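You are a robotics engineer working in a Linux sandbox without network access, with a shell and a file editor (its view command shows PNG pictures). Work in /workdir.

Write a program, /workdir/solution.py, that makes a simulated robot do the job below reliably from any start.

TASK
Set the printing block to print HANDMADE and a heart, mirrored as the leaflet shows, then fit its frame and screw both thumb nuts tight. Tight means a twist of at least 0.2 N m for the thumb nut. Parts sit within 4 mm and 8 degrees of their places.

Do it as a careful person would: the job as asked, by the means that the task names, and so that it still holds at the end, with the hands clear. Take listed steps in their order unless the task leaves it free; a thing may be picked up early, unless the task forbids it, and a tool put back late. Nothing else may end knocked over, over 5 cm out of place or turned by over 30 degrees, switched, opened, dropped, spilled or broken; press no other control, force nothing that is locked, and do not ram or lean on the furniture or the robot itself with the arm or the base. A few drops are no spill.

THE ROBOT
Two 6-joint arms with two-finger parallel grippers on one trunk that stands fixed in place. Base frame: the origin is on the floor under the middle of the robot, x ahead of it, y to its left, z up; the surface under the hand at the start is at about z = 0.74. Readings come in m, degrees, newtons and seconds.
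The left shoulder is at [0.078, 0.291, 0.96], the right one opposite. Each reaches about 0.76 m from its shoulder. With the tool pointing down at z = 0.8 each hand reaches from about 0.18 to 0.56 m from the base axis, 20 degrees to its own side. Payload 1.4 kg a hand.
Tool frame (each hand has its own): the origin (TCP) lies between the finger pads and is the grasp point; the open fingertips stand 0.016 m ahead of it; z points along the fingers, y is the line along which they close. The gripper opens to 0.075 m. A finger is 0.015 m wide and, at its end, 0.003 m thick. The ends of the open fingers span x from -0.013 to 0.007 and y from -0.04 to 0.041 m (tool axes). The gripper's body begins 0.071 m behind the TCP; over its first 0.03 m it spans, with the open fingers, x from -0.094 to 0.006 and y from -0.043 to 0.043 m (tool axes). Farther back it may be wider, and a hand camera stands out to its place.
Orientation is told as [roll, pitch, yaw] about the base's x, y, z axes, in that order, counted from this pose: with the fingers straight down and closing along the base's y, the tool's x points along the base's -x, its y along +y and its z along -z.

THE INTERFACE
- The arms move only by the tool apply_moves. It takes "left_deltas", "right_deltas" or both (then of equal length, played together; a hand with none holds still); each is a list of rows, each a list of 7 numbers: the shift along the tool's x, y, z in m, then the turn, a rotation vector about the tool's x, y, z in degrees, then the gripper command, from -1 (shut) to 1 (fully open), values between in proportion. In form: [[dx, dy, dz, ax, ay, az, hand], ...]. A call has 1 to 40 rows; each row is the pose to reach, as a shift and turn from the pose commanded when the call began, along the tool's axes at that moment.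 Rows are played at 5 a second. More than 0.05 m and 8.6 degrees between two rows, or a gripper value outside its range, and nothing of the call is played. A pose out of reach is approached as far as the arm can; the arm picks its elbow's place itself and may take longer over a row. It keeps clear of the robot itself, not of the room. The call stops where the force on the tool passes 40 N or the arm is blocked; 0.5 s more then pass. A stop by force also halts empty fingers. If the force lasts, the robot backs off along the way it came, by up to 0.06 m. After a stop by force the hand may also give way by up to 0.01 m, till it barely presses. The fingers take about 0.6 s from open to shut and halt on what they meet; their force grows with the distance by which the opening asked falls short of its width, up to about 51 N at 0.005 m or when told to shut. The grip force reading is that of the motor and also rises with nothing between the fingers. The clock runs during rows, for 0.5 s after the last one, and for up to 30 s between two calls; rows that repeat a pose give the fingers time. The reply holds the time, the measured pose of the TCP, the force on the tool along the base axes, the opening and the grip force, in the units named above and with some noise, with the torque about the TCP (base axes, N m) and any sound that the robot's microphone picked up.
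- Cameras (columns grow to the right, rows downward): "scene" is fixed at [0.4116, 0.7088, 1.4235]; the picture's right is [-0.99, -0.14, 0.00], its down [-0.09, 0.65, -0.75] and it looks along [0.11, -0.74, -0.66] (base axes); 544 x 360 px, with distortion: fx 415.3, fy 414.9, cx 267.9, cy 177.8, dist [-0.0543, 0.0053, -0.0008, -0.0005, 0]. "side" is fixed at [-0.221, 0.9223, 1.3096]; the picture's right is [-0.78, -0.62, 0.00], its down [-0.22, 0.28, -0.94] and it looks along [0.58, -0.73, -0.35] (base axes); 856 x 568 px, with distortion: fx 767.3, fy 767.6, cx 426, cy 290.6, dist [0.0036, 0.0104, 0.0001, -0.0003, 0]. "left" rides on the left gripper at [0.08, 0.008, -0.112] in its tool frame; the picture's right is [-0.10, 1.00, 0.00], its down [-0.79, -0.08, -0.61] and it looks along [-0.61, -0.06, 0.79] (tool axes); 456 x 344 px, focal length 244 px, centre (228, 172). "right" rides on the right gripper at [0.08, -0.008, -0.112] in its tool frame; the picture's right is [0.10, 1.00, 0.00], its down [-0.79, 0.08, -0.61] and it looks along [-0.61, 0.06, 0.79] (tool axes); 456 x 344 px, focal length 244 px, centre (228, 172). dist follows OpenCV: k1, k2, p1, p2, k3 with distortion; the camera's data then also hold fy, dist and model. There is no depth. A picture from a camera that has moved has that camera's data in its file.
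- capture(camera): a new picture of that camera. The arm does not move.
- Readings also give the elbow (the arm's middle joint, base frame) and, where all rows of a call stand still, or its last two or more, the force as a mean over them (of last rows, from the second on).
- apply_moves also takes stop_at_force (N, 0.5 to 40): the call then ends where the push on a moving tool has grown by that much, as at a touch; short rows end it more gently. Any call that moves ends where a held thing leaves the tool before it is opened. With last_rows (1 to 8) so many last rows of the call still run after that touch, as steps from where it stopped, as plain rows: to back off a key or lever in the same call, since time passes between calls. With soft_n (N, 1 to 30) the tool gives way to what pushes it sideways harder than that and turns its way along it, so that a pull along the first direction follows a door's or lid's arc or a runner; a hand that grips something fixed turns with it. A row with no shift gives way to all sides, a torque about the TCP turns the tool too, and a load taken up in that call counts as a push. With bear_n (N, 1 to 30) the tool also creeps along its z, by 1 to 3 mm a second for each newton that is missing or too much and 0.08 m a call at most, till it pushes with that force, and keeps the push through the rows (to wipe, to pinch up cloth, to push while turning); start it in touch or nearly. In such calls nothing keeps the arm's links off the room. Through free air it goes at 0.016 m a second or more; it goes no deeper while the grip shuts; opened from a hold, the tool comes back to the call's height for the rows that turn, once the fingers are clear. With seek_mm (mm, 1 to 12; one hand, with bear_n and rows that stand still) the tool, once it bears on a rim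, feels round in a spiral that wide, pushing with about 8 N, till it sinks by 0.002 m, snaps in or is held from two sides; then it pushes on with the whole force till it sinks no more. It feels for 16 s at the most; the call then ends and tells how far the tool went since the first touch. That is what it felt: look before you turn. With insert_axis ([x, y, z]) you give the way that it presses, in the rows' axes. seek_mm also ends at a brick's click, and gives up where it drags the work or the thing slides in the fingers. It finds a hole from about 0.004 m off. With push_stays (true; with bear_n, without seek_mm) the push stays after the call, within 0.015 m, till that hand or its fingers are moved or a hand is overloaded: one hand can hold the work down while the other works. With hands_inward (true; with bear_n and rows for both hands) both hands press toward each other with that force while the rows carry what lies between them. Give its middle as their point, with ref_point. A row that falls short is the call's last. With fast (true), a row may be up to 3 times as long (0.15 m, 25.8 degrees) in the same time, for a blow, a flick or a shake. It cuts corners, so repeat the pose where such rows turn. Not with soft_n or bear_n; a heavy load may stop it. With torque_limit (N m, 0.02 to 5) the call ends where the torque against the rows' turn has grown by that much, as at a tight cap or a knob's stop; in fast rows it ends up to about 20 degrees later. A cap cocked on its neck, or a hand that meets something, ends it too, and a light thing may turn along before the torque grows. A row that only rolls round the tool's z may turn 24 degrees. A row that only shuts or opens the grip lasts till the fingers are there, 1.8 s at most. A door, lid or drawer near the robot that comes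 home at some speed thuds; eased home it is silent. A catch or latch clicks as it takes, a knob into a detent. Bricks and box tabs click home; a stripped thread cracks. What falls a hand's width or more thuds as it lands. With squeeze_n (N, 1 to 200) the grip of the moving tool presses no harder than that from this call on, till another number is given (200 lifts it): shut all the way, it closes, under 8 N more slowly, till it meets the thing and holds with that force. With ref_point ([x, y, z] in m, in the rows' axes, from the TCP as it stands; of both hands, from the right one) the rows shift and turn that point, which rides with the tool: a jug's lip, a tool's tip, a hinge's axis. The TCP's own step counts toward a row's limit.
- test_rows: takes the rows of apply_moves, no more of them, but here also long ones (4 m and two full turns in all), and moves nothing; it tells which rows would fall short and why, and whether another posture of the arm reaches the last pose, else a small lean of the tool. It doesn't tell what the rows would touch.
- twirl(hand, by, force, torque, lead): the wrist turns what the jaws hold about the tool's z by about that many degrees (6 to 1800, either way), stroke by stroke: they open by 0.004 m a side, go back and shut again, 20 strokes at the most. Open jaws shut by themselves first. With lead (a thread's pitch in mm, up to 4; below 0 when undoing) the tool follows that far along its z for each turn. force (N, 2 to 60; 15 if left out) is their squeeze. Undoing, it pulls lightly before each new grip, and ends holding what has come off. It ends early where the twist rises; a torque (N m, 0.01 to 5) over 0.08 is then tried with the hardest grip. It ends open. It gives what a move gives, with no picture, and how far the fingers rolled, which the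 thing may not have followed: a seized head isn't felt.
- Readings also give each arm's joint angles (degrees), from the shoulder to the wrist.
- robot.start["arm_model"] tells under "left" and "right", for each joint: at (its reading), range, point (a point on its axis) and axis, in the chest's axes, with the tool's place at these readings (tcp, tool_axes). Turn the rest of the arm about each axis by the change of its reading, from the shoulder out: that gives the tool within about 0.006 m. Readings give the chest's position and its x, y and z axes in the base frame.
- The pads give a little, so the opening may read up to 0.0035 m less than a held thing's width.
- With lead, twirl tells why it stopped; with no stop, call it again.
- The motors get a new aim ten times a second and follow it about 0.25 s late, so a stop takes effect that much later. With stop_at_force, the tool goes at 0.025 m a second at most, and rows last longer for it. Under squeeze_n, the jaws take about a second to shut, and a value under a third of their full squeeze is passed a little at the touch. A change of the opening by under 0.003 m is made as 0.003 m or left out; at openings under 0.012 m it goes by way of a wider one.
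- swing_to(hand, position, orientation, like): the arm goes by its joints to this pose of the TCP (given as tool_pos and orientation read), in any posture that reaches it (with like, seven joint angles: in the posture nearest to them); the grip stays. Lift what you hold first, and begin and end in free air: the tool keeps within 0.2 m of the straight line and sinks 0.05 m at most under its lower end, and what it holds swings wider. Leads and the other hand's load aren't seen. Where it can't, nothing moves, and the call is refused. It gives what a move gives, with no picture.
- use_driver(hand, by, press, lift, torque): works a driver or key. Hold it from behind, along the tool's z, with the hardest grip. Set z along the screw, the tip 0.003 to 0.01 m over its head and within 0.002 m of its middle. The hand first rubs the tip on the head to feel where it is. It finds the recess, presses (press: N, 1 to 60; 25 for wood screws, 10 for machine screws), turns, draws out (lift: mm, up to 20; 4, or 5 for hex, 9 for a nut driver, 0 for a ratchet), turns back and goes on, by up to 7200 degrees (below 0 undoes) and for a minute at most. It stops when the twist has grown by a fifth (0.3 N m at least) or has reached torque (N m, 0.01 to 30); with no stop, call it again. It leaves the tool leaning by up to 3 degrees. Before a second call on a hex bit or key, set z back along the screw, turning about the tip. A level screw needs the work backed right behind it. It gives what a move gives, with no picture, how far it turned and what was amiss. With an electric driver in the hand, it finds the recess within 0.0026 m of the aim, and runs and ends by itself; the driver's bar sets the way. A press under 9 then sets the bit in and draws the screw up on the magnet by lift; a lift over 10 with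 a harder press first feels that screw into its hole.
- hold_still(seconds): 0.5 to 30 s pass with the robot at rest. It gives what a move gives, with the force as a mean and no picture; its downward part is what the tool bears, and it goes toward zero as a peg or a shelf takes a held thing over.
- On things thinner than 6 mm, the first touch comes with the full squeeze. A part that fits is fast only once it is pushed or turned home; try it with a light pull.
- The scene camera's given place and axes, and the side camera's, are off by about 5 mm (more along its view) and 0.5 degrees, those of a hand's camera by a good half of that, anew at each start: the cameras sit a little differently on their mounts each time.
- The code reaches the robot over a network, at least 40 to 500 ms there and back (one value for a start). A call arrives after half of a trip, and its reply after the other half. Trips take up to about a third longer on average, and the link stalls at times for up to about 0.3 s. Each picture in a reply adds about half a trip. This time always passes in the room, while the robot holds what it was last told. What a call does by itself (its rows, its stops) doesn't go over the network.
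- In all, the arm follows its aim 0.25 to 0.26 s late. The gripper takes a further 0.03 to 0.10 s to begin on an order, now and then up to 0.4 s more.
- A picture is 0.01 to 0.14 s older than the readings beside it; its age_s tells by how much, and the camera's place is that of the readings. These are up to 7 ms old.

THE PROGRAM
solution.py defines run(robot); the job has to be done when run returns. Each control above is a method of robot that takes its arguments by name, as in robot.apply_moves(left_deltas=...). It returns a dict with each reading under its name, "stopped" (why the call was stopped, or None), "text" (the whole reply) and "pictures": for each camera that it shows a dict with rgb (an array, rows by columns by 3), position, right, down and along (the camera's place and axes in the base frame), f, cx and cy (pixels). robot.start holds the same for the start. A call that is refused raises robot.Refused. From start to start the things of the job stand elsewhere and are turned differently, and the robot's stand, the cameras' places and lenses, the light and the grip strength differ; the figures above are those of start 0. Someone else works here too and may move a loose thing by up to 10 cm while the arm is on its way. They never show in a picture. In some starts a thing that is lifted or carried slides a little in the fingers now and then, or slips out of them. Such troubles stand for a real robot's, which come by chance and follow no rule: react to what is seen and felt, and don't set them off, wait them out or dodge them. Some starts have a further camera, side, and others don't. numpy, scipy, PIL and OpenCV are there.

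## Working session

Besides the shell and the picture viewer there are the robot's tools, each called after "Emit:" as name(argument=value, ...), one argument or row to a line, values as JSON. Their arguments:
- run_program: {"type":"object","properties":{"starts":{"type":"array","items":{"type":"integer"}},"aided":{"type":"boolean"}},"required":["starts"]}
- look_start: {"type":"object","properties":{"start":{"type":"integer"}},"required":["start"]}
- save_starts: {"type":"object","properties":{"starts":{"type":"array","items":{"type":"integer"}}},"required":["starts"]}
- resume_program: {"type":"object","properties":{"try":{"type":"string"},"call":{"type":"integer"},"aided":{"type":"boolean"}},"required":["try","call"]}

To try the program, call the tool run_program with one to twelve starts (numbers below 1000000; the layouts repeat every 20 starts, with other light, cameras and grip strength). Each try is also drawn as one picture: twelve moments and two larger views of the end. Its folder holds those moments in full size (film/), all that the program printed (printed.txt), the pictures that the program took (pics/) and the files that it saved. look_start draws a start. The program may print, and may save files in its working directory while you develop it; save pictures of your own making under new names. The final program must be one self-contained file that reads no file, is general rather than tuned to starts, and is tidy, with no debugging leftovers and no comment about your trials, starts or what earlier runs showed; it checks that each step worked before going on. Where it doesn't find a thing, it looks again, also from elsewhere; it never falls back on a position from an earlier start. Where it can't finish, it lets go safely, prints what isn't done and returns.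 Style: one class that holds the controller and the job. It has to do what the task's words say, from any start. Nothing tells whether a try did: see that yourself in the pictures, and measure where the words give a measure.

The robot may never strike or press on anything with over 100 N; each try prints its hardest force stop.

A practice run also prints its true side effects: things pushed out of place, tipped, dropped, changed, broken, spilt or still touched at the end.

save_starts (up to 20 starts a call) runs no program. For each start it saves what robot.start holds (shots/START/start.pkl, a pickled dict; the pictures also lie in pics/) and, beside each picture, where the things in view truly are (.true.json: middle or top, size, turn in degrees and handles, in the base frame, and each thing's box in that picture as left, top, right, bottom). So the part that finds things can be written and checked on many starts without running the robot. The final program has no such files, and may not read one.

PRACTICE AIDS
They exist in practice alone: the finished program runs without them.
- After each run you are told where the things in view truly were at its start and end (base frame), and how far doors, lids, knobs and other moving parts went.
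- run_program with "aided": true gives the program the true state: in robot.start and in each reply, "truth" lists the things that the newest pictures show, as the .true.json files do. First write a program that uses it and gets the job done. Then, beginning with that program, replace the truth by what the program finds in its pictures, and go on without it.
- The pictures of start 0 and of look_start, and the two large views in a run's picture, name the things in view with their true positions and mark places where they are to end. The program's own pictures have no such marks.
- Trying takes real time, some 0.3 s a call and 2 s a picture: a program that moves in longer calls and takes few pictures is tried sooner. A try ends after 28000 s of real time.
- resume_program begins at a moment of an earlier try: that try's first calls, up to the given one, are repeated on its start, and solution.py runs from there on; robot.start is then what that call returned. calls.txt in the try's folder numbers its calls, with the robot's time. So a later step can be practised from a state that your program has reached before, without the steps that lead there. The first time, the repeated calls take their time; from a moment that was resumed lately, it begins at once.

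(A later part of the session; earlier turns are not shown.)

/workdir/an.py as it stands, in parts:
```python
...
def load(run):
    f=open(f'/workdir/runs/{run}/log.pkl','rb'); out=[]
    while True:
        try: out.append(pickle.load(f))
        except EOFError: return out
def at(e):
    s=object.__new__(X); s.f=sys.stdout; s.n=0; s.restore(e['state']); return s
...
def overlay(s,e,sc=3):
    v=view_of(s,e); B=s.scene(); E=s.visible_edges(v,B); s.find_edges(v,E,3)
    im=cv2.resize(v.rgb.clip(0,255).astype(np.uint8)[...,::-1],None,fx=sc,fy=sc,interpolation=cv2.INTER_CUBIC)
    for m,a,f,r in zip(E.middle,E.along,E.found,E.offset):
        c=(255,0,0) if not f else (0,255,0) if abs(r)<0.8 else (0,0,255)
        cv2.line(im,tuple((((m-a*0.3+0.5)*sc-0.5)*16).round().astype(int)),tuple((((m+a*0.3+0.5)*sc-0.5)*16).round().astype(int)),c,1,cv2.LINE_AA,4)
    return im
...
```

```bash
cd /workdir; for s in 100 107 111; do echo == $s; n=$(grep -n "TROUBLE the nut is not seen" runs/034_start$s/trace.txt | head -1 | cut -d: -f1); sed -n "$((n-22)),$((n+12))p" runs/034_start$s/trace.txt | cut -c1-220; done; cat an.py
```

```text
== 100
348   move l 2 t857 miss [-0.7  0.5 -0.8  0.1  0.3  1.2] open 38.6 F [ 2. -1. -0.] Tz -0.04  
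349   move l 13 t861 miss [ 0.1  3.  -1.3  0.6  0.5  1.6] open 38.6 F [-4.  2.  1.] Tz -0.05  
350 look 95 l True 118 0.78 inn [-0.5  0.3 -0.7  0.   0.1 -0.1] 0.1s  
350 NUT [  0.  110.   30.2  -0.    0.   -0. ] 15 0.93  holder [486.   77.4   1.3]
351   move l 3 t862 miss [ 0.7  1.2 -0.9  0.4 -0.2  1.4] open 38.6 F [ 0. -0.  1.] Tz 0.02  
352   move l 3 t864 miss [-0.1  2.5 -0.3  0.4 -0.1 -0.2] open 38.6 F [ 6. -2. -2.] Tz 0.05  
353   move l 3 t865 miss [-1.1  0.4 -0.4 -0.1  0.2 -0.1] open 38.6 F [ 3. -0. -2.] Tz 0.02  
354   move l 2 t867 miss [-0.4 -0.2 -0.2 -0.2  0.1 -0.2] open 23.5 F [ 6. -2. -1.] Tz 0.1  
355   move l 4 t868 miss [ 0.5  0.6 -0.4 -0.4 -0.1  1.2] open 23.5 F [ 2. -2.  0.] Tz 0.28  
356   move l 4 t870 miss [ 0.8 -0.2 -0.5 -0.4 -0.4  1.7] open 23.5 F [ 6. -2.  0.] Tz 0.34  
357   move l 4 t871 miss [ 0.9 -0.1 -0.5 -0.4 -0.5  2.3] open 23.5 F [ 5. -2. -0.] Tz 0.41  
357 TWIST 0.375
358   move l 2 t873 miss [ 0.9  0.1 -0.8 -0.3 -0.5  2.3] open 38.6 F [-0. -0.  1.] Tz -0.02  
358 STEP screw the right nut tight t873 wall 1530
359   move l 6 t875 miss [-0.7  0.3 -0.1 -0.  -0.1 -0.1] open 38.6 F [ 1.  0. -3.] Tz 0.06  
360   move r 2 t876 miss [ 1.4  1.4  4.9  0.2 -0.  -0.6] open 73.7 F [-3. -2.  2.] Tz -0.05  
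361   move r 6 t878 miss [ 0.8  1.3  5.2  0.   0.3 -0.4] open 73.7 F [ 0.  1. -3.] Tz -0.09  
362   move l 18 t883 miss [ 0.  -0.2  0.9 -0.3  0.   0. ] open 38.6 F [ 4.  1. -0.] Tz 0.02  
363   move r 13 t886 miss [ 2.2 -1.3  4.3 -0.3 -0.6  0.3] open 38.6 F [-8. -4. -0.] Tz -0.04  
364 look 96 r True 156 0.67 inn [-0.9 -0.6 -0.2 -0.1 -0.1 -0.1] 0.9s  [('nut', None, 14, 0.46, True)]
365 look 97 r True 150 0.69 inn [ 0.  0.  0.  0. -0. -0.] 0.9s  [('nut', None, 0, 0.0, True)]
365 NUT [   0.  -110.    35.4    0.    -0.    -0. ] 0 0.0  holder [486.3  77.5   1.1]
365 TROUBLE the nut is not seen where it should be
365 STEP set the right nut on its stud t886 wall 1551
366   move r 33 t896 miss [ 1.  -0.2  1.8 -0.  -0.4 -0.1] open 74.8 F [-1. -1. -4.] Tz 0.05  
367 look 98 r True 168 0.81 inn [-0.4  0.7  1.5  0.2 -0.3 -0.1] 0.8s  [('nut', None, 0, 0.0, True)]
368   move r 2 t899 miss [ 0.4 -0.5  0.5  0.1 -0.3  0.1] open 74.8 F [-4. -1.  0.] Tz -0.04  
369 look 99 r True 165 0.8 inn [-0.5 -0.3 -0.4 -0.2  0.2  0.1] 0.8s  [('nut', None, 0, 0.0, True)]
370   move r 25 t906 miss [ 0.1  0.8  1.4 -0.  -0.1  0.1] open 74.8 F [ 4. -1. -0.] Tz -0.05  
372   move r 25 t913 miss [ 0.7 -0.8 -0.7  0.1  0.2  0. ] open 74.8 F [-8. -0. -1.] Tz 0.07  
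373 look 101 r True 49 0.67 inn [-0.3  0.3 -0.4 -0.2  0.1 -0. ] 0.4s  [('nut', None, 0, 0.0, True)]
374   move r 25 t919 miss [-1.4 -0.3  0.5 -0.1  0.2  0.2] open 74.8 F [ 4. -2. -0.] Tz 0.0  
375   move l 18 t924 miss [-0.8 -0.2 -1.5  0.1  0.3  0.1] open 74.5 F [-7. -2. -1.] Tz 0.0  
376 look 102 l True 24 0.96 inn [-0.  -0.3 -0.1 -0.1  0.   0. ] 0.4s  [('nut', None, 0, 0.0, True)]
377   move l 18 t929 miss [ 0.4  1.1 -0.2  0.3 -0.1 -0.1] open 74.5 F [4. 2. 1.] Tz 0.05  
== 107
408   move r 2 t880 miss [ 2.6 -1.   0.5 -0.4 -0.6  0. ] open 24.1 F [3. 3. 3.] Tz -0.08  
409   move r 17 t887 miss [ 1.  -0.3 -0.3 -0.1 -0.1  0.1] open 24.1 F [-3. -2.  2.] Tz 0.07  
410   move r 2 t888 miss [ 0.8 -1.  -0.1 -0.2  0.   0.1] open 38.0 F [-2. -2.  0.] Tz 0.06  
411   move r 14 t891 miss [-0.2  0.8  2.3  0.5  0.4 -0. ] open 38.0 F [-3. -1.  2.] Tz -0.06  
412 look 109 r True 169 0.61 inn [-1.3 -0.8 -1.4 -0.3  0.1 -0. ] 0.1s  [('frame', None, 58, 0.6, False)]
412 NUT [  -0.  -110.    34.7    0.    -0.     0. ] 16 0.82  holder [479.4  79.9  -1.5]
413   move r 3 t893 miss [-0.6  1.3 -0.3  0.3  0.2 -0. ] open 38.0 F [-3. -2.  2.] Tz -0.02  
414   move r 2 t895 miss [ 0.   0.9 -1.2  0.5  0.   0.1] open 23.7 F [5. 3. 4.] Tz -0.07  
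415   move r 17 t901 miss [ 1.8 -3.1 -1.1 -1.1 -0.5  0.2] open 23.7 F [4. 2. 0.] Tz 0.08  
416   move r 2 t902 miss [ 0.3 -3.5 -2.4 -1.2 -0.4  0.1] open 38.6 F [4. 4. 0.] Tz 0.07  
417   move r 14 t905 miss [ 1.3  2.1  2.9  0.7 -0.4 -0.1] open 38.6 F [-1.  1.  2.] Tz -0.05  
418 look 110 r True 163 0.66 inn [-0.9  0.2 -0.1 -0.1  0.1 -0. ] 0.1s  [('frame', None, 51, 0.54, False)]
418 NUT [  -0.  -110.    34.1    0.    -0.     0. ] 15 1.0  holder [479.8  79.8  -1.4]
419   move r 3 t907 miss [-1.6 -0.2 -2.7  0.2  0.4 -0.2] open 38.6 F [2. 1. 2.] Tz -0.05  
420   move r 3 t908 miss [-0.8 -0.  -1.4  0.3  0.2  0.3] open 38.6 F [-0.  0.  1.] Tz 0.0  
421   move r 2 t910 miss [-0.3  0.7 -1.2  0.2  0.   0.5] open 23.8 F [-8. -4.  1.] Tz 0.01  
422   move r 17 t915 miss [ 1.4 -3.2 -1.5 -1.2 -0.3  0.4] open 23.7 F [-7. -8.  0.] Tz 0.12  
423   move r 2 t916 miss [ 1.8 -3.1  0.3 -1.3 -0.2  0.3] open 38.7 F [-8. -7. -0.] Tz 0.07  
424   move r 14 t920 miss [ 2.6  1.9  3.7  0.2 -0.3 -0.2] open 38.6 F [2. 2. 9.] Tz -0.01  
425 look 111 r False 25 0.48 inn [0. 0. 0. 0. 0. 0.] 2.2s  [('holder', None, 74, 0.36, False), ('block', 'L', 13, 0.0, False)]
426 look 112 r False 171 0.54 inn [0. 0. 0. 0. 0. 0.] 2.2s  [('holder', None, 76, 0.38, False), ('frame', None, 56, 0.45, False), ('block', 'L', 8, 0.38, False)]
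426 NUT [  -0.  -110.    34.1    0.    -0.     0. ] 12 0.83  holder [479.8  79.8  -1.4]
426 TROUBLE the nut is not seen where it should be
426 STEP find the holder t920 wall 1800
427   move l 2 t926 miss [-0.8 -1.5 -0.  -0.5  0.1  0.2] open 73.7 F [-3.  0.  3.] Tz 0.0  
428   move l 6 t927 miss [-0.9 -1.6  0.8 -0.5  0.3  0.2] open 73.7 F [-0.  1. -3.] Tz 0.01  
429   move r 34 t935 miss [ 1.7 -2.7  4.1 -1.2 -0.7  0.3] open 38.7 F [ 4. -2.  1.] Tz 0.05  
430   move l 40 t943 miss [-0.1  1.5 -0.1  0.6 -0.5 -0.8] open 73.7 F [-1. -0. -2.] Tz -0.06  
431   move l 10 t946 miss [ 0.1  1.5 -0.   0.6 -0.3 -0.3] open 73.7 F [ 0. -1. -1.] Tz -0.08  
432 look 113 l True 19 1.0 inn [-0.6  0.   0.2  0.1  0.1 -0.2] 0.3s  [('holder', None, 0, 0.0, True), ('nut', None, 0, 0.0, True)]
433   move l 33 t954 miss [ 0.8 -0.2 -1.5  0.1 -0.2  0.4] open 73.7 F [-7.  6. -1.] Tz 0.07  
434 look 114 l True 58 0.84 inn [ 0.   0.2  0.2 -0.1 -0.   0. ] 0.6s  [('holder', None, 0, 0.0, True), ('nut', None, 0, 0.0, True)]
435   move l 28 t960 miss [-0.3 -0.3  0.9 -0.3  0.  -0.2] open 73.7 F [ 4. -0.  1.] Tz 0.04  
436 STEP set the right nut on its stud t960 wall 1842
437   move r 24 t967 miss [-1.6  1.6 -0.9  0.3  0.4  0.2] open 74.7 F [-6. -4. -1.] Tz 0.04  
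== 111
350   move l 3 t781 miss [ 1.6  2.3  0.2  0.3 -0.2  0. ] open 38.0 F [-0. -0.  2.] Tz -0.03  
351   move l 3 t782 miss [ 1.1  1.3  0.4  0.4 -0.1 -0.1] open 38.0 F [-1.  0.  3.] Tz -0.05  
352   move l 3 t783 miss [ 0.1 -0.2  0.7  0.1 -0.3  0.4] open 38.0 F [ 6. -2. -2.] Tz 0.03  
353   move l 3 t784 miss [-0.  -3.2  0.7 -0.6  0.1  0.3] open 38.0 F [ 6. -4. -2.] Tz 0.03  
354   move l 2 t786 miss [-0.8 -3.3  0.4 -0.6  0.2  0.2] open 23.7 F [ 5. -1. -0.] Tz 0.05  
355   move l 3 t787 miss [-0.5 -2.6  0.6 -0.6 -0.   1.4] open 23.7 F [ 6. -2. -0.] Tz 0.31  
356   move l 3 t788 miss [-0.1 -2.2  0.6 -0.7  0.2  1.8] open 23.7 F [ 5. -3. -1.] Tz 0.36  
357   move l 3 t789 miss [-0.4 -2.8  0.7 -0.7 -0.2  1.9] open 23.7 F [ 6. -3.  1.] Tz 0.36  
358   move l 3 t790 miss [-0.1 -2.1  0.6 -0.8  0.1  1.2] open 23.4 F [ 6. -4. -0.] Tz 0.24  
359   move l 3 t791 miss [-0.3 -2.3  0.6 -0.8  0.1  1.7] open 23.2 F [ 6. -3.  0.] Tz 0.31  
360   move l 3 t793 miss [ 0.6 -2.5  0.5 -0.6 -0.   2.3] open 23.1 F [ 4. -3.  1.] Tz 0.44  
360 TWIST 0.41000000000000003
361   move l 2 t794 miss [-0.2 -1.9  0.5 -0.5  0.3  0.2] open 38.1 F [ 6. -3. -1.] Tz 0.06  
361 STEP screw the right nut tight t794 wall 1483
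362   move l 6 t796 miss [-0.7 -1.3 -0.8 -0.6  0.4  0.2] open 38.1 F [ 0. -0. -3.] Tz 0.01  
363   move r 2 t797 miss [ 1.8  1.9  3.9  0.4 -0.1 -0.3] open 73.7 F [-2. -2.  1.] Tz -0.05  
364   move r 6 t799 miss [1.5 0.6 4.  0.5 0.1 0.1] open 73.7 F [-0.  0. -3.] Tz -0.03  
365   move l 18 t803 miss [-2.  -1.9 -0.7 -0.2  0.2  0.2] open 38.1 F [5. 0. 1.] Tz 0.04  
366   move r 13 t806 miss [ 1.6  0.5  2.4  0.2 -0.3  0.5] open 38.7 F [-8. -4. -0.] Tz -0.05  
367 look 96 r True 177 0.66 inn [-1.1  1.2 -0.   0.  -0.1  0.4] 0.7s  [('nut', None, 14, 0.36, True)]
368 look 97 r True 170 0.69 inn [-0.2  0.  -0.  -0.  -0.1 -0. ] 0.6s  [('nut', None, 0, 0.0, True)]
368 NUT [  -0.  -110.    35.7    0.    -0.    -0. ] 0 0.0  holder [474.9  72.2   2. ]
368 TROUBLE the nut is not seen where it should be
368 STEP set the right nut on its stud t806 wall 1500
369   move r 26 t813 miss [-2.3 -1.7  2.3 -0.3 -0.1  0.5] open 74.7 F [ 1. -1. -3.] Tz 0.08  
370 look 98 r True 201 0.91 inn [-0.7 -0.1 -0.8  0.1 -0.1  0.2] 0.5s  [('nut', None, 0, 0.0, True)]
371   move r 2 t815 miss [ 0.2  0.3  1.5  0.1 -0.3  0.2] open 74.7 F [-9. -6. -2.] Tz 0.05  
372 look 99 r True 200 0.92 inn [-0.4  0.   0.4 -0.  -0.   0.1] 0.5s  [('nut', None, 0, 0.0, True)]
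373   move r 25 t821 miss [-0.5 -1.5 -2.  -0.7 -0.1 -0. ] open 74.7 F [ 5. -0.  0.] Tz -0.06  
375   move r 22 t828 miss [ 0.2  2.7  2.3  0.6  0.2 -0.1] open 74.7 F [3. 0. 1.] Tz 0.02  
376 look 101 r True 91 0.88 inn [ 0.4  0.1 -0.3  0.1 -0.3 -0.1] 0.4s  [('nut', None, 0, 0.0, True)]
377   move r 22 t833 miss [ 1.   0.3 -1.  -0.1 -0.2 -0.2] open 74.7 F [ 5. -1.  0.] Tz -0.03  
378   move l 15 t837 miss [ 1.7 -0.   0.6  0.1 -0.1 -0. ] open 75.0 F [-6.  3. -1.] Tz -0.03  
379 look 102 l True 228 0.75 inn [-0.8 -1.6  0.4 -0.1  0.1  0.1] 0.9s  [('frame', None, 69, 0.56, False)]
380   move l 7 t840 miss [ 0.4 -1.3 -0.1 -0.3  0.1  0.2] open 75.0 F [-8.  0. -0.] Tz 0.05  
"""an.py: helpers for reading a try's log"""
import sys,io,builtins
exec(open('/workdir/solution.py').read())
np.set_printoptions(precision=1,suppress=True,linewidth=220,legacy='1.25')
def load(run):
    f=open(f'/workdir/runs/{run}/log.pkl','rb'); out=[]
    while True:
        try: out.append(pickle.load(f))
        except EOFError: return out
def at(e):
    s=object.__new__(X); s.f=sys.stdout; s.n=0; s.restore(e['state']); return s
def view_of(s,e):
    arm=s.arms[e['arm']=='right']; return s.make_view(e['pic'],arm.hand,arm.mount)
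def overlay(s,e,sc=3):
    v=view_of(s,e); B=s.scene(); E=s.visible_edges(v,B); s.find_edges(v,E,3)
    im=cv2.resize(v.rgb.clip(0,255).astype(np.uint8)[...,::-1],None,fx=sc,fy=sc,interpolation=cv2.INTER_CUBIC)
    for m,a,f,r in zip(E.middle,E.along,E.found,E.offset):
        c=(255,0,0) if not f else (0,255,0) if abs(r)<0.8 else (0,0,255)
        cv2.line(im,tuple((((m-a*0.3+0.5)*sc-0.5)*16).round().astype(int)),tuple((((m+a*0.3+0.5)*sc-0.5)*16).round().astype(int)),c,1,cv2.LINE_AA,4)
    return im
def sheet(run,looks,box=(120,70,340,260),sc=3,cols=2,out='/workdir/tmp/o.png',raw=False):
    L=[e for e in load(run) if 'pic' in e]; ims=[]
    for k in looks:
        e=L[k-1]; im=cv2.resize(e['pic']['rgb'][...,::-1],None,fx=sc,fy=sc,interpolation=cv2.INTER_CUBIC) if raw else overlay(at(e),e,sc)
        im=im[box[1]*sc:box[3]*sc,box[0]*sc:box[2]*sc].copy(); cv2.putText(im,str(k),(4,18),0,0.6,(0,255,255),2); ims.append(im)
    while len(ims)%cols: ims.append(ims[0]*0)
    cv2.imwrite(out,np.vstack([np.hstack(ims[i:i+cols]) for i in range(0,len(ims),cols)]))
```

```bash
cd /workdir && cat > t26.py <<'E'
exec(open('an.py').read())
def pick(run,ns):
    L=[e for e in load(run) if 'pic' in e]
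    return [e for e in L if e['n'] in ns]
ims=[]
for run,ns in (('034_start100',(364,367)),('034_start111',(367,370)),('034_start107',(418,425))):
    for e in pick(run,ns):
        im=overlay(at(e),e,2)[60:600,100:800].copy(); cv2.putText(im,run[-3:]+' '+str(e['n']),(4,18),0,0.6,(0,255,255),2); ims.append(im)
cv2.imwrite('tmp/o.png',np.vstack([np.hstack(ims[i:i+2]) for i in range(0,6,2)]))
E
python3 t26.py
```

```text
(no output)
```

View /workdir/tmp/o.png

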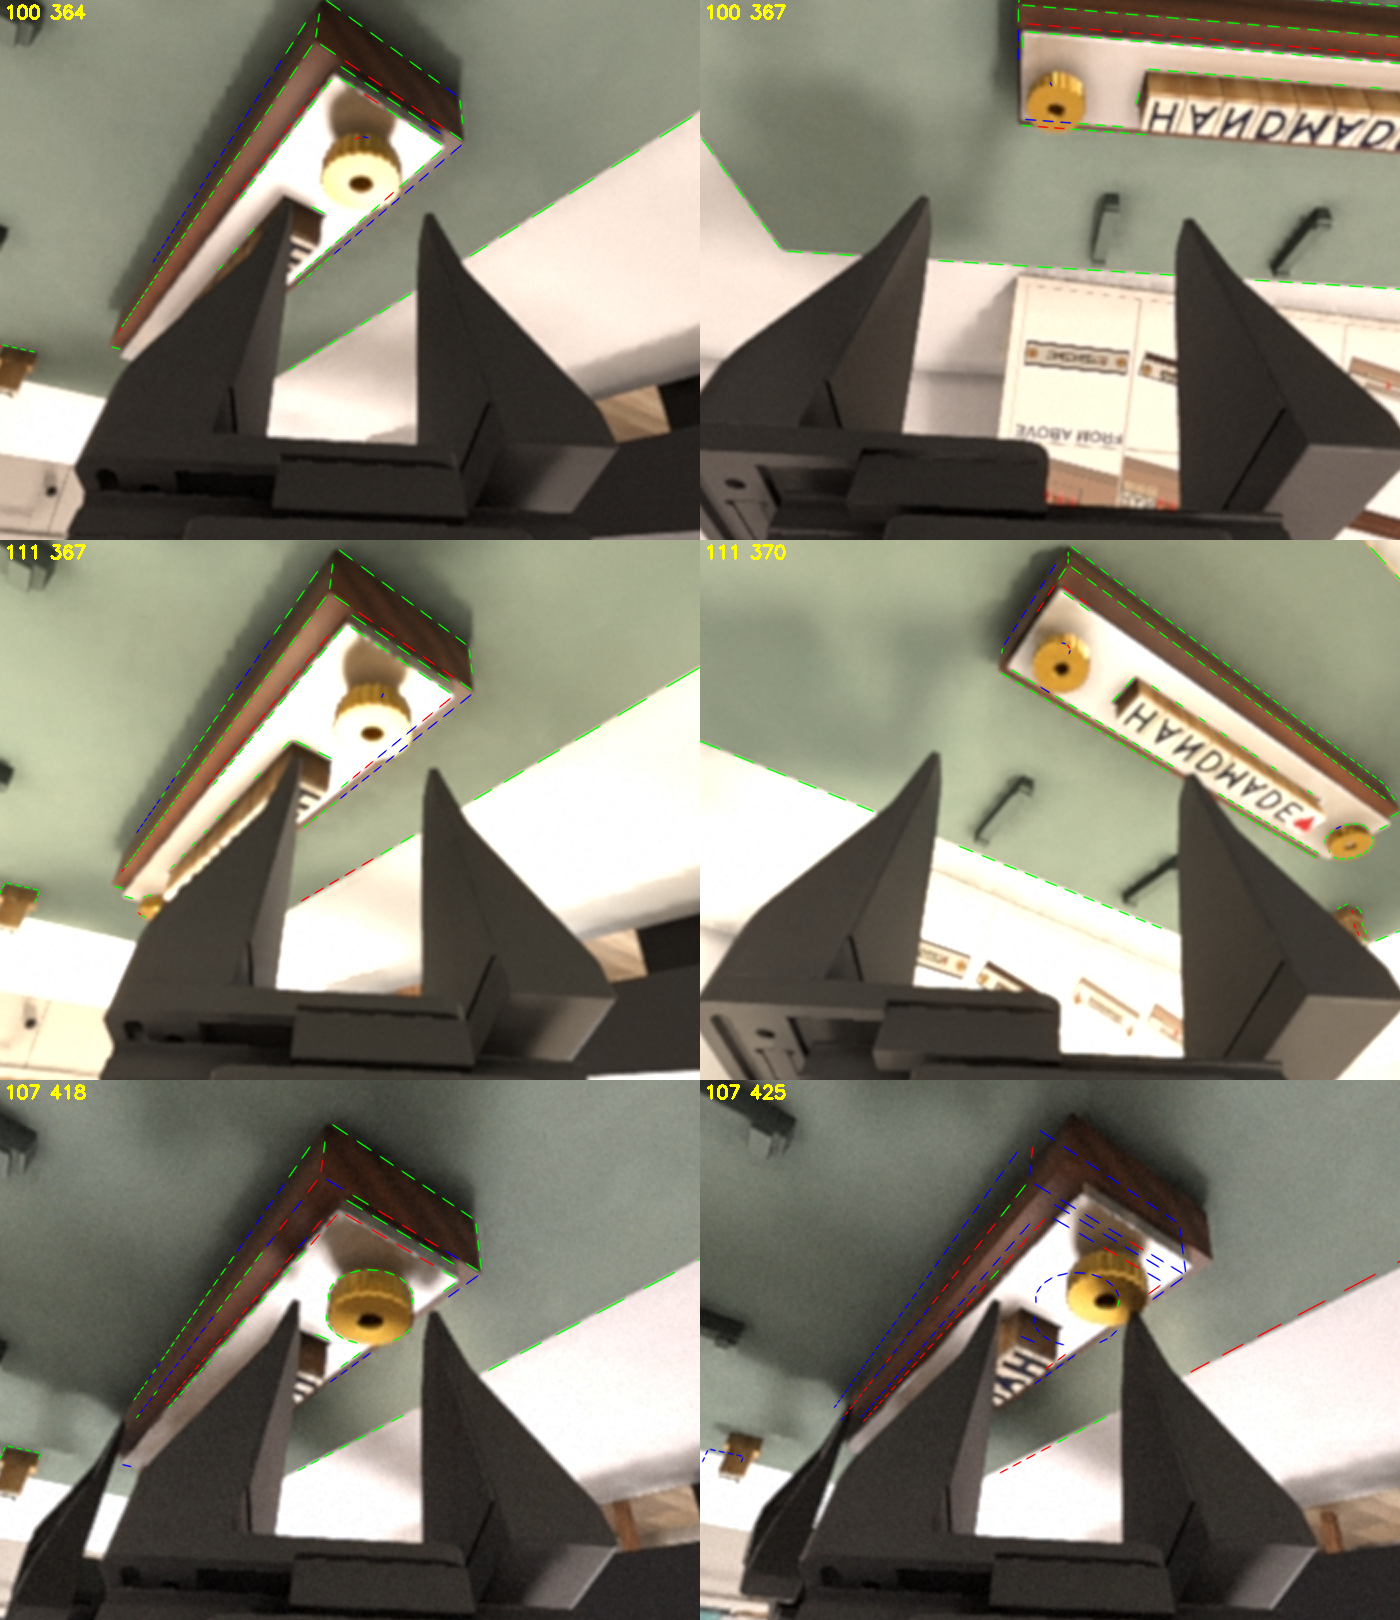

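```bash
cd /workdir && for s in 108; do echo == $s; n=$(grep -n "TROUBLE the fingers did not" runs/034_start$s/trace.txt | head -1 | cut -d: -f1); sed -n "$((n-16)),$((n+34))p" runs/034_start$s/trace.txt | cut -c1-200; done; for s in 103 105; do echo == $s; grep -B2 -E "PRESS" runs/034_start$s/trace.txt | grep -vE "^--" | cut -c1-170; done; echo; grep -h PRESS runs/034_start*/trace.txt | awk '{printf "%s%s ", substr($3,1,1), $4}'
```

```text
== 108
410   move l 2 t888 miss [ 0.3 -0.7 -0.8 -0.   0.2 -0.1] open 59.8 F [1. 0. 3.] Tz -0.02  
411   move l 2 t888 miss [-0.2 -0.4  3.3 -0.2  0.1 -0.1] open 59.8 F [-1.  0. 11.] Tz -0.15  
412   move r 3 t890 miss [ 1.2  1.4 -0.6 -0.1 -0.3  0.1] open 38.8 F [-9. -6.  0.] Tz 0.03  
413 look 104 r True 105 0.92 inn [-0.5 -0.4  1.1  0.1 -0.1 -0. ] 0.1s  
413 NUT [   0.  -110.    35.4    0.    -0.     0. ] 12 1.0  holder [485.1 100.4   2.7]
414   move r 2 t892 miss [ 1.8  1.2 -2.3 -0.1 -0.3 -0.2] open 24.1 F [-6. -2.  2.] Tz 0.02  
415   move r 14 t896 miss [1.3 0.1 0.1 0.  0.1 0. ] open 24.1 F [-9. -7. -3.] Tz 0.09  
416   move r 2 t898 miss [ 0.1  0.1  0.2  0.1  0.1 -0.2] open 38.1 F [ 5.  3. -1.] Tz 0.04  
417   move r 12 t900 miss [ 3.6  0.4  6.   0.3 -0.5 -0.2] open 37.7 F [-2.  0.  6.] Tz -0.02  
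418 look 105 r False 24 0.17 inn [0. 0. 0. 0. 0. 0.] 2.3s  [('board', None, 24, 0.17, False), ('holder', None, 37, 0.38, False)]
419 look 106 r True 114 0.56 inn [-0.5 -0.6  1.  -0.2  0.  -0.2] 1.9s  [('board', None, 20, 0.0, False), ('block', 'A', 10, 0.0, False), ('nut', None, 16, 0.56, False), ('block', 'H', 10, 0.0, False)]
419 NUT [   0.  -110.    34.8    0.     0.     0. ] 16 0.56  holder [483.8  90.5   0.8]
420   move r 4 t906 miss [11.2 11.7 10.5  3.5 -2.8  0.4] open 37.7 F [-2. -1. 14.] Tz 0.11  
421   move r 3 t907 miss [ 9.7 10.1  9.3  3.2 -2.4  0.3] open 37.7 F [ 4.  2. 19.] Tz 0.02  
422   move r 3 t908 miss [ 8.4  9.7  7.6  2.7 -1.9  0.1] open 37.7 F [ 0.  0. 22.] Tz 0.1  
423   move r 2 t911 miss [-3.   5.6  6.7  1.9  0.9 -0.6] open 0.0 F [-1. -1. 24.] Tz 0.03  
423 TROUBLE the fingers did not close on the nut
423 STEP screw the right nut tight t911 wall 1616
424   move l 2 t913 miss [ 0.5 -2.2  3.8 -1.   0.1 -0.1] open 73.8 F [-1. -0.  1.] Tz 0.03  
425   move l 6 t914 miss [-0.3 -1.1  1.4 -0.9  0.  -0.1] open 73.8 F [-2.  1. -1.] Tz 0.03  
426   move l 27 t920 miss [-0.8 -1.   1.9  0.3  0.1  0.1] open 73.8 F [5. 1. 1.] Tz -0.05  
427   move r 8 t923 miss [-13.2 -13.4  -6.7  -3.6   3.   -0.4] open 37.7 F [ 6.  3. 12.] Tz -0.04  
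428 look 107 r True 120 0.97 inn [-0.2  0.4 -1.   0.2 -0.4 -0. ] 1.8s  
428 NUT [   0. -110.   35.    0.    0.   -0.] 14 0.84  holder [484.3  99.6   2.4]
428 TROUBLE a pose is out of reach
428 STEP screw the right nut tight t923 wall 1646
429   move r 8 t927 miss [ -4.9  -8.6 -10.3  -2.9   1.6  -0.1] open 38.1 F [ 1. -1.  2.] Tz 0.01  
430 look 108 r True 117 0.97 inn [-1.  -0.3 -0.9 -0.1  0.1  0.1] 0.1s  
430 NUT [   0.  -110.    34.9    0.    -0.     0. ] 10 0.9  holder [484.5  99.7   2.4]
431   move l 26 t933 miss [ 2.1  2.   0.9  0.3 -0.3  0.1] open 73.8 F [-2. -0.  2.] Tz 0.05  
432 look 109 l True 194 0.97 inn [-0.9 -0.1 -0.1 -0.   0.1 -0.1] 0.1s  
433   move l 6 t934 miss [-1.1  1.5 -1.4  0.2 -0.   0.1] open 73.8 F [0. 1. 3.] Tz -0.03  
434   move l 3 t936 miss [-0.8  1.3 -1.5  0.2  0.1  0.1] open 73.8 F [-2.  1.  2.] Tz -0.04  
435   move l 3 t937 miss [ 0.2 -0.8 -1.1  0.2  0.2  0. ] open 73.8 F [-5.  2.  1.] Tz -0.05  
436   move l 2 t938 miss [ 0.4 -0.6 -1.4  0.2  0.1  0.1] open 59.8 F [5. 0. 3.] Tz -0.07  
437   move l 2 t939 miss [-0.2 -0.1  3.7  0.2  0.1  0.1] open 59.8 F [ 6.  0. 10.] Tz -0.12  
438   move r 3 t940 miss [-5.5 -7.7 -5.5 -2.6  1.3 -0.3] open 38.1 F [-4. -2.  3.] Tz 0.01  
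439 look 110 r True 101 0.97 inn [ 0.  -0.2  0.7 -0.1  0.1  0. ] 0.1s  
439 NUT [  -0. -110.   35.    0.   -0.    0.] 11 1.0  holder [484.7  99.7   2.4]
440   move r 3 t942 miss [-3.7 -4.2 -5.1 -1.4  0.9 -0. ] open 37.7 F [7. 3. 5.] Tz 0.01  
441   move r 3 t943 miss [-2.7 -2.  -4.3 -0.9  0.5 -0.3] open 38.1 F [5. 2. 2.] Tz 0.03  
442   move r 3 t944 miss [-0.4  0.1 -1.9  0.1 -0.1 -0.3] open 38.1 F [-7. -4. -0.] Tz 0.01  
443   move r 2 t946 miss [ 1.1  0.  -0.7  0.3 -0.3 -0.5] open 23.8 F [-10.  -5.   2.] Tz 0.01  
444   move r 14 t951 miss [ 1.  -0.8  0.9  0.2 -0.   0.3] open 23.5 F [-9. -7. -3.] Tz 0.1  
445   move r 2 t952 miss [0.4 0.3 3.1 0.  0.1 0.4] open 38.4 F [-7. -5.  0.] Tz 0.02  
446   move r 11 t955 miss [-0.3  2.7  3.1  0.8  0.1  0.3] open 38.4 F [-9. -4.  1.] Tz -0.01  
447 look 111 r True 123 0.94 inn [ 0.4  0.3 -0.1  0.   0.1  0.2] 0.1s  
447 NUT [  -0.  -110.    34.8    0.    -0.    -0. ] 15 0.94  holder [484.5  99.6   2.2]
448   move r 3 t956 miss [-0.7 -0.4  0.7  0.3  0.5  0.3] open 38.4 F [-6. -4.  1.] Tz 0.02  
449   move r 2 t958 miss [ 0.7 -0.4 -0.1  0.3  0.3  0.1] open 23.8 F [-10.  -6.   0.] Tz 0.07  
450   move r 14 t963 miss [ 1.  -1.   0.4 -0.1 -0.2  0.2] open 23.5 F [9. 5. 3.] Tz 0.03  
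== 103
255   move l 10 t572 miss [0. 0. 0. 0. 0. 0.] open 0.0 F [-1.  1.  8.] Tz 0.01 stopped in row 10 (left hand): the force on the tool changed by as much as was asked; the c
256   move l 6 t574 miss [-0.6 -1.4 -2.9  0.3 -0.1 -0.1] open 0.0 F [ 1.  0. -3.] Tz -0.07  
256 PRESS left 5.5 
260   move r 10 t589 miss [0. 0. 0. 0. 0. 0.] open 0.0 F [-7. -4.  4.] Tz 0.03 stopped in row 9 (right hand): the force on the tool changed by as much as was asked; the c
261   move r 6 t591 miss [ 0.5  0.4 -4.1  0.3  0.2 -0. ] open 0.0 F [-0.  0. -3.] Tz 0.01  
261 PRESS right 5.7 
265   move l 10 t605 miss [0. 0. 0. 0. 0. 0.] open 0.0 F [-2.  1.  7.] Tz 0.02 stopped in row 10 (left hand): the force on the tool changed by as much as was asked; the c
266   move l 6 t607 miss [-0.2 -1.  -2.8  0.1  0.2 -0.1] open 0.0 F [-0. -0. -4.] Tz 0.0  
266 PRESS left 4.7 
270   move r 10 t622 miss [-0.3 -0.4  5.7  0.3  0.6 -0.4] open 0.0 F [-4. -3. 14.] Tz 0.01  
271   move r 6 t624 miss [ 1.3 -0.5  1.   0.4  0.3 -0.3] open 0.0 F [ 0.  0. -3.] Tz -0.04  
271 PRESS right 0.4 
276   move l 10 t640 miss [-2.5  1.1  4.6  0.2  0.5  0.2] open 0.0 F [-0.  1. 18.] Tz 0.01  
277   move l 6 t642 miss [-0.5  1.4 -0.8  0.   0.2  0.3] open 0.0 F [ 1.  1. -3.] Tz 0.05  
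277 PRESS left -0.1 
281   move r 10 t657 miss [-0.9 -0.8  5.6 -0.1  0.3 -0.3] open 0.0 F [ 0. -0. 14.] Tz 0.07  
282   move r 6 t659 miss [ 0.6 -0.5 -0.6 -0.   0.1 -0.3] open 0.0 F [-0.  0. -2.] Tz -0.05  
282 PRESS right 0.3 
== 105
240   move l 10 t510 miss [0. 0. 0. 0. 0. 0.] open 0.0 F [-1.  1.  7.] Tz -0.02 stopped in row 10 (left hand): the force on the tool changed by as much as was asked; the 
241   move l 6 t511 miss [-1.2  0.2 -2.5  0.3  0.1  0.1] open 0.0 F [ 1. -0. -3.] Tz 0.02  
241 PRESS left 6.0 
245   move r 10 t525 miss [0. 0. 0. 0. 0. 0.] open 0.0 F [-2.  0.  6.] Tz 0.03 stopped in row 10 (right hand): the force on the tool changed by as much as was asked; the 
246   move r 6 t526 miss [-1.7  0.1 -4.  -0.2  0.4  0.2] open 0.0 F [ 1.  0. -4.] Tz -0.01  
246 PRESS right 5.4 
250   move l 10 t540 miss [0. 0. 0. 0. 0. 0.] open 0.0 F [-1.  1.  7.] Tz -0.02 stopped in row 10 (left hand): the force on the tool changed by as much as was asked; the 
251   move l 6 t542 miss [-1.1 -2.2 -3.3 -0.   0.2 -0.2] open 0.0 F [ 1.  0. -4.] Tz 0.03  
251 PRESS left 5.7 
255   move r 10 t556 miss [-1.5 -0.1  9.6  0.5  0.9 -0.2] open 0.0 F [-4. -1. 20.] Tz -0.05  
256   move r 6 t558 miss [ 0.1 -0.  -0.7  0.4  0.5  0.2] open 0.0 F [ 1.  2. -4.] Tz -0.05  
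256 PRESS right 5.3 
297   move l 10 t618 miss [-1.8  1.9  5.5  0.2  0.4  0.4] open 0.0 F [-7.  2. 15.] Tz -0.01  
298   move l 6 t620 miss [ 1.1 -0.5  1.  -0.  -0.2  0.2] open 0.0 F [ 0. -0. -3.] Tz 0.02  
298 PRESS left 0.3 
302   move r 10 t634 miss [-2.9 -0.5  5.1  0.1  0.7  0. ] open 0.0 F [ 0. -0. 16.] Tz 0.03  
303   move r 6 t636 miss [ 0.8 -0.1 -0.5  0.3  0.5 -0.2] open 0.0 F [-0.  1. -3.] Tz -0.01  
303 PRESS right 0.1 

l0.3 r0.1 l-0.1 r0.4 l-0.6 r-0.1 l5.5 r5.7 l4.7 r0.4 l-0.1 r0.3 l0.2 r-1.0 l6.0 r5.4 l5.7 r5.3 l0.3 r0.1 l0.4 r-0.2 l0.4 r-0.1 l0.4 r-0.6 l1.0 r0.6 l-0.8 r0.2 l1.2 r-1.1 
```

```bash
cd /workdir && s=104; n=$(grep -n "TROUBLE the nut did not" runs/034_start$s/trace.txt | head -1 | cut -d: -f1); sed -n "$((n-42)),$((n+30))p" runs/034_start$s/trace.txt | cut -c1-200
```

```text
253   move r 29 t576 miss [ 0.  -1.   0.1  0.2 -0.  -0.2] open 38.1 F [-1. -1.  1.] Tz 0.02  
254 look 75 r True 212 0.82 inn [-0.6  1.  -0.  -0.1 -0.1  0.3] 0.3s  
254 NUT [-73.2 -43.6   0.    0.    0.   -5.8] 18 0.84  holder [475.9  49.9   0.8]
255   move r 6 t579 miss [-0.4 -2.4 -2.5 -0.2  0.3 -0.2] open 38.1 F [-4. -3.  2.] Tz 0.01  
256   move r 3 t580 miss [ 1.  -1.3 -0.4 -0.   0.1 -0.2] open 38.1 F [0. 0. 2.] Tz 0.02  
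257   move r 3 t582 miss [-0.1  0.6  0.9 -0.   0.1 -0. ] open 38.1 F [0. 1. 2.] Tz 0.01  
258   move r 2 t584 miss [ 0.1  0.5  1.   0.   0.1 -0.1] open 24.0 F [-0. -0.  1.] Tz -0.01  
259   move r 6 t586 miss [ 0.2  0.5 -0.6  0.2 -0.2 -0. ] open 24.0 F [ 1. -0. -4.] Tz -0.03  
260   move r 11 t588 miss [-0.9 -0.3  1.  -0.2  0.   0.2] open 24.0 F [-0. -1.  2.] Tz -0.05  
261 look 76 r True 221 0.86 inn [ 0.9  0.1  0.6 -0.2  0.3 -0.5] 0.9s ('held', 9, 1.0, array([ 0.3, -0. ,  0. , -0.2, -0.5,  0.1])) [('nut', None, 8, 0.5, False)]
261 NUT [  -0.1 -113.4   54.4    0.1    0.    -0.2] 9 1.0  holder [475.9  52.7   0.7]
262   move r 3 t591 miss [-1.2 -0.2 -0.7 -0.3  0.2  0.3] open 24.0 F [-0. -1.  3.] Tz 0.03  
263   move r 3 t592 miss [-1.  -0.7  0.1 -0.2  0.   0.3] open 24.0 F [0. 1. 2.] Tz -0.02  
264   move r 6 t594 miss [ 3.5  0.1  1.3  0.1 -0.7  0.1] open 23.6 F [-6. -4.  6.] Tz 0.07  
265 look 77 r True 211 0.88 inn [-1.   1.5  1.3 -0.  -0.   0.1] 0.2s ('held', 10, 0.1, array([-1.4,  0. ,  0.7,  0. ,  0. , -0. ])) [('nut', None, 10, 0.1, False)]
266 look 78 r True 208 0.92 inn [-0.1  0.1  0.2 -0.   0.  -0. ] 0.2s ('held', 10, 0.3, array([-0.2,  0.3, -0.2,  0.1,  0. , -0. ])) [('nut', None, 10, 0.3, False)]
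266 NUT [   3.9 -106.9   37.3   -0.    -0.8    0.1] 10 0.3  holder [476.   52.5   0.7]
267   move r 4 t597 miss [ 1.2  1.1 -0.4  0.3  0.2  0.2] open 23.6 F [1. 1. 3.] Tz -0.06  
268   move r 3 t598 miss [-0.1  0.1 -0.   0.4  0.   0.2] open 23.6 F [0. 1. 2.] Tz -0.07  
269   move r 6 t600 miss [ 3.4  2.6  2.8  0.7 -0.5  0.3] open 23.6 F [-6. -3.  8.] Tz -0.05  
270 look 79 r True 205 0.89 inn [ 0.3 -0.3  0.3  0.  -0.  -0.1] 0.2s ('held', 10, 0.3, array([-0.,  0., -0.,  0.,  0.,  0.])) [('nut', None, 10, 0.3, False)]
270 NUT [   3.9 -107.6   37.4    0.7   -0.5    0.2] 10 0.3  holder [476.   52.5   0.7]
271   move r 4 t602 miss [ 1.4  2.2 -1.1  0.6 -0.3  0.3] open 23.6 F [2. 2. 1.] Tz -0.02  
272   move r 3 t603 miss [-0.7  0.6  0.1  0.3 -0.   0.3] open 23.6 F [1. 0. 2.] Tz -0.01  
273   move r 6 t605 miss [ 1.9  2.7  3.5  0.4 -0.6  0.3] open 23.6 F [1. 0. 4.] Tz 0.03  
274 look 80 r True 208 0.88 inn [ 0.3 -0.6 -0.3  0.   0.1 -0.1] 0.2s ('held', 10, 0.3, array([-0.3,  0. , -0.1,  0. ,  0. , -0. ])) [('nut', None, 10, 0.3, False)]
274 NUT [   2.7 -107.7   37.4    0.5   -0.5    0.2] 10 0.3  holder [475.9  52.7   0.7]
275   move r 4 t607 miss [ 0.7 -0.1  0.6 -0.5  0.1 -0.1] open 23.6 F [ 0. -0.  2.] Tz 0.02  
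276   move r 6 t609 miss [ 3.1  0.3  3.1  0.1 -0.8 -0.2] open 23.6 F [-2. -2.  6.] Tz 0.0  
277 look 81 r True 208 0.85 inn [-0.9  1.1  0.3 -0.1 -0.   0.3] 0.2s ('held', 10, 0.3, array([-1.8, -0.2,  1.2, -0.1,  0. ,  0. ])) [('nut', None, 10, 0.3, False)]
277 NUT [   4.5 -107.4   37.5    0.1   -0.8    0.2] 10 0.3  holder [476.1  52.4   0.7]
278   move r 4 t611 miss [-0.3 -1.6 -0.3 -0.2 -0.1 -0.4] open 23.6 F [-1. -0.  4.] Tz 0.08  
279   move r 3 t612 miss [-0.1 -1.7  0.6 -0.2 -0.  -0.5] open 23.6 F [-0.  0.  2.] Tz 0.05  
280   move r 3 t614 miss [-0.2 -0.   1.  -0.2 -0.  -0.4] open 23.6 F [-1.  0.  1.] Tz 0.05  
281   move r 6 t616 miss [-0.6 -0.3  4.3 -0.1 -0.4 -0.4] open 23.6 F [-3. -2. 14.] Tz 0.02  
282 look 82 r True 207 0.86 inn [ 1.5 -1.2  1.4  0.1 -0.1 -0.3] 0.2s ('held', 7, 0.43, array([-0.2, -0.2,  0.1, -0.1, -0. ,  0. ])) [('nut', None, 7, 0.43, False)]
282 NUT [   1.6 -112.    39.7    0.    -0.5   -0.6] 7 0.43  holder [475.9  52.7   0.6]
283   move r 4 t617 miss [ 1.4  0.2 -0.3 -0.1 -0.3 -0.4] open 23.6 F [-6. -3.  2.] Tz 0.01  
284   move r 3 t619 miss [-0.6 -0.7 -0.3 -0.3  0.1 -0.4] open 23.6 F [ 0. -0.  3.] Tz -0.02  
285   move r 6 t621 miss [ 0.1 -0.9  5.  -0.2 -0.2 -0.4] open 23.6 F [-5. -2. 14.] Tz -0.04  
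286 look 83 r True 203 0.86 inn [-0.8  0.7  0.4 -0.1  0.   0.1] 0.2s ('held', 9, 0.44, array([-0.2,  0. ,  0.1,  0. , -0. , -0. ])) [('nut', None, 9, 0.44, False)]
286 NUT [  -0.7 -110.    39.4   -0.2   -0.2   -0.3] 9 0.44  holder [476.1  52.5   0.7]
286 TROUBLE the nut did not go onto its stud
286 STEP set the right nut on its stud t621 wall 911
287   move r 6 t623 miss [ 0.5 -1.4  0.8  0.  -0.1 -0.3] open 23.6 F [ 1.  0. -4.] Tz -0.04  
288   move r 9 t626 miss [-2.8 -0.  -2.7  0.2  0.5  0.5] open 23.6 F [-4. -3.  1.] Tz 0.03  
289 look 84 r True 179 0.85 inn [-1.   1.  -1.4 -0.1  0.1  0. ] 0.4s ('held', 7, 0.14, array([ 0.8,  0. ,  1.1,  0. ,  0. , -0. ])) [('nut', None, 7, 0.14, False), ('nut', None, 7, 0.43, False)]
290   move r 8 t629 miss [-0.3  1.1 -0.6  0.1  0.5  0.3] open 23.6 F [-3. -1.  2.] Tz 0.0  
291   move r 2 t630 miss [ 0.6  1.6 -0.3  0.3  0.3  0.3] open 37.6 F [ 1. -1.  2.] Tz 0.01  
292   move r 6 t632 miss [-0.2  1.7  1.9  0.5 -0.   0.3] open 37.6 F [ 0. -0. -3.] Tz -0.02  
293 look 85 r True 198 0.81 inn [ 0.5 -0.5 -0.2 -0.1 -0.  -0.1] 0.2s  
293 PLAN nut None right psi 1 slant 30 tilt 0 cost 0.00 None 0.2s
294   move r 13 t636 miss [-0.4  1.7  0.2 -0.   0.2  0.1] open 37.6 F [-4. -5.  1.] Tz 0.07  
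295 look 86 r True 179 0.83 inn [-0.3  0.5  0.4 -0.1  0.  -0.1] 0.6s  
295 NUT [ -63.7 -104.2    0.    -0.     0.     0.1] 18 0.6  holder [476.1  52.1   0.8]
296   move r 6 t639 miss [-0.7 -0.  -0.4 -0.2  0.2  0.1] open 37.6 F [-3. -0.  2.] Tz -0.02  
297   move r 2 t641 miss [ 0.4 -0.3 -0.4 -0.1 -0.1  0.2] open 23.6 F [-0.  1.  2.] Tz -0.01  
298   move r 6 t643 miss [ 0.6 -0.5  0.1  0.1  0.1  0.3] open 23.6 F [ 0.  0. -3.] Tz -0.04  
299   move r 13 t646 miss [ 0.3 -0.7  0.7 -0.  -0.   0.1] open 23.6 F [-0.  0.  3.] Tz -0.05  
300 look 87 r True 225 0.9 inn [ 0.3 -0.5  0.2 -0.1  0.4 -0.2] 0.2s ('held', 10, 1.0, array([ 0.1, -0.2, -0.2,  0. , -0.3,  0. ])) 
300 NUT [   0.7 -111.5   54.     0.     0.1   30. ] 10 1.0  holder [476.1  52.1   0.7]
301   move r 3 t648 miss [ 0.  -0.7 -0.3 -0.1 -0.  -0. ] open 23.6 F [-0. -0.  2.] Tz -0.04  
302   move r 6 t650 miss [-0.  -0.6  1.6 -0.2 -0.   0. ] open 23.6 F [-2. -1. 10.] Tz 0.0  
303 look 88 r True 214 0.88 inn [-0.  -0.3  1.2  0.   0.   0.1] 0.2s ('held', 9, 1.0, array([ 0.5,  0.1, -0.5, -0.1, -0. ,  0. ])) 
303 NUT [  -0.6 -111.2   37.    -0.     0.    30.2] 9 1.0  holder [476.1  52.2   0.7]
304   move r 2 t652 miss [ 0.6 -1.   3.1 -0.1 -0.  -0. ] open 37.6 F [-0. -1.  0.] Tz -0.02  
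305   move r 6 t654 miss [ 1.1  0.7  1.   0.1 -0.5  0.2] open 37.6 F [ 2.  2. -3.] Tz 0.0  
306 look 89 r True 231 0.86 inn [ 0.   0.1 -0.8 -0.1  0.3 -0.1] 0.1s  [('nut', None, 12, 0.55, False)]
306 NUT [   0.  -110.    36.5    0.     0.    -0. ] 16 0.94  holder [476.   52.1   0.7]
306 STEP screw the left nut tight t654 wall 961
307   move r 24 t660 miss [-1.5 -0.4  1.6 -0.   0.2  0. ] open 37.6 F [ 4. -1.  1.] Tz -0.05  
308   move l 22 t665 miss [ 0.9 -1.   0.9  0.  -0.3 -0.3] open 38.1 F [-1.  1.  2.] Tz -0.07  
309 look 90 l True 114 0.79 inn [-0.  -0.5  0.5 -0.1  0.3 -0.1] 1.8s  [('holder', None, 24, 0.59, False)]
```

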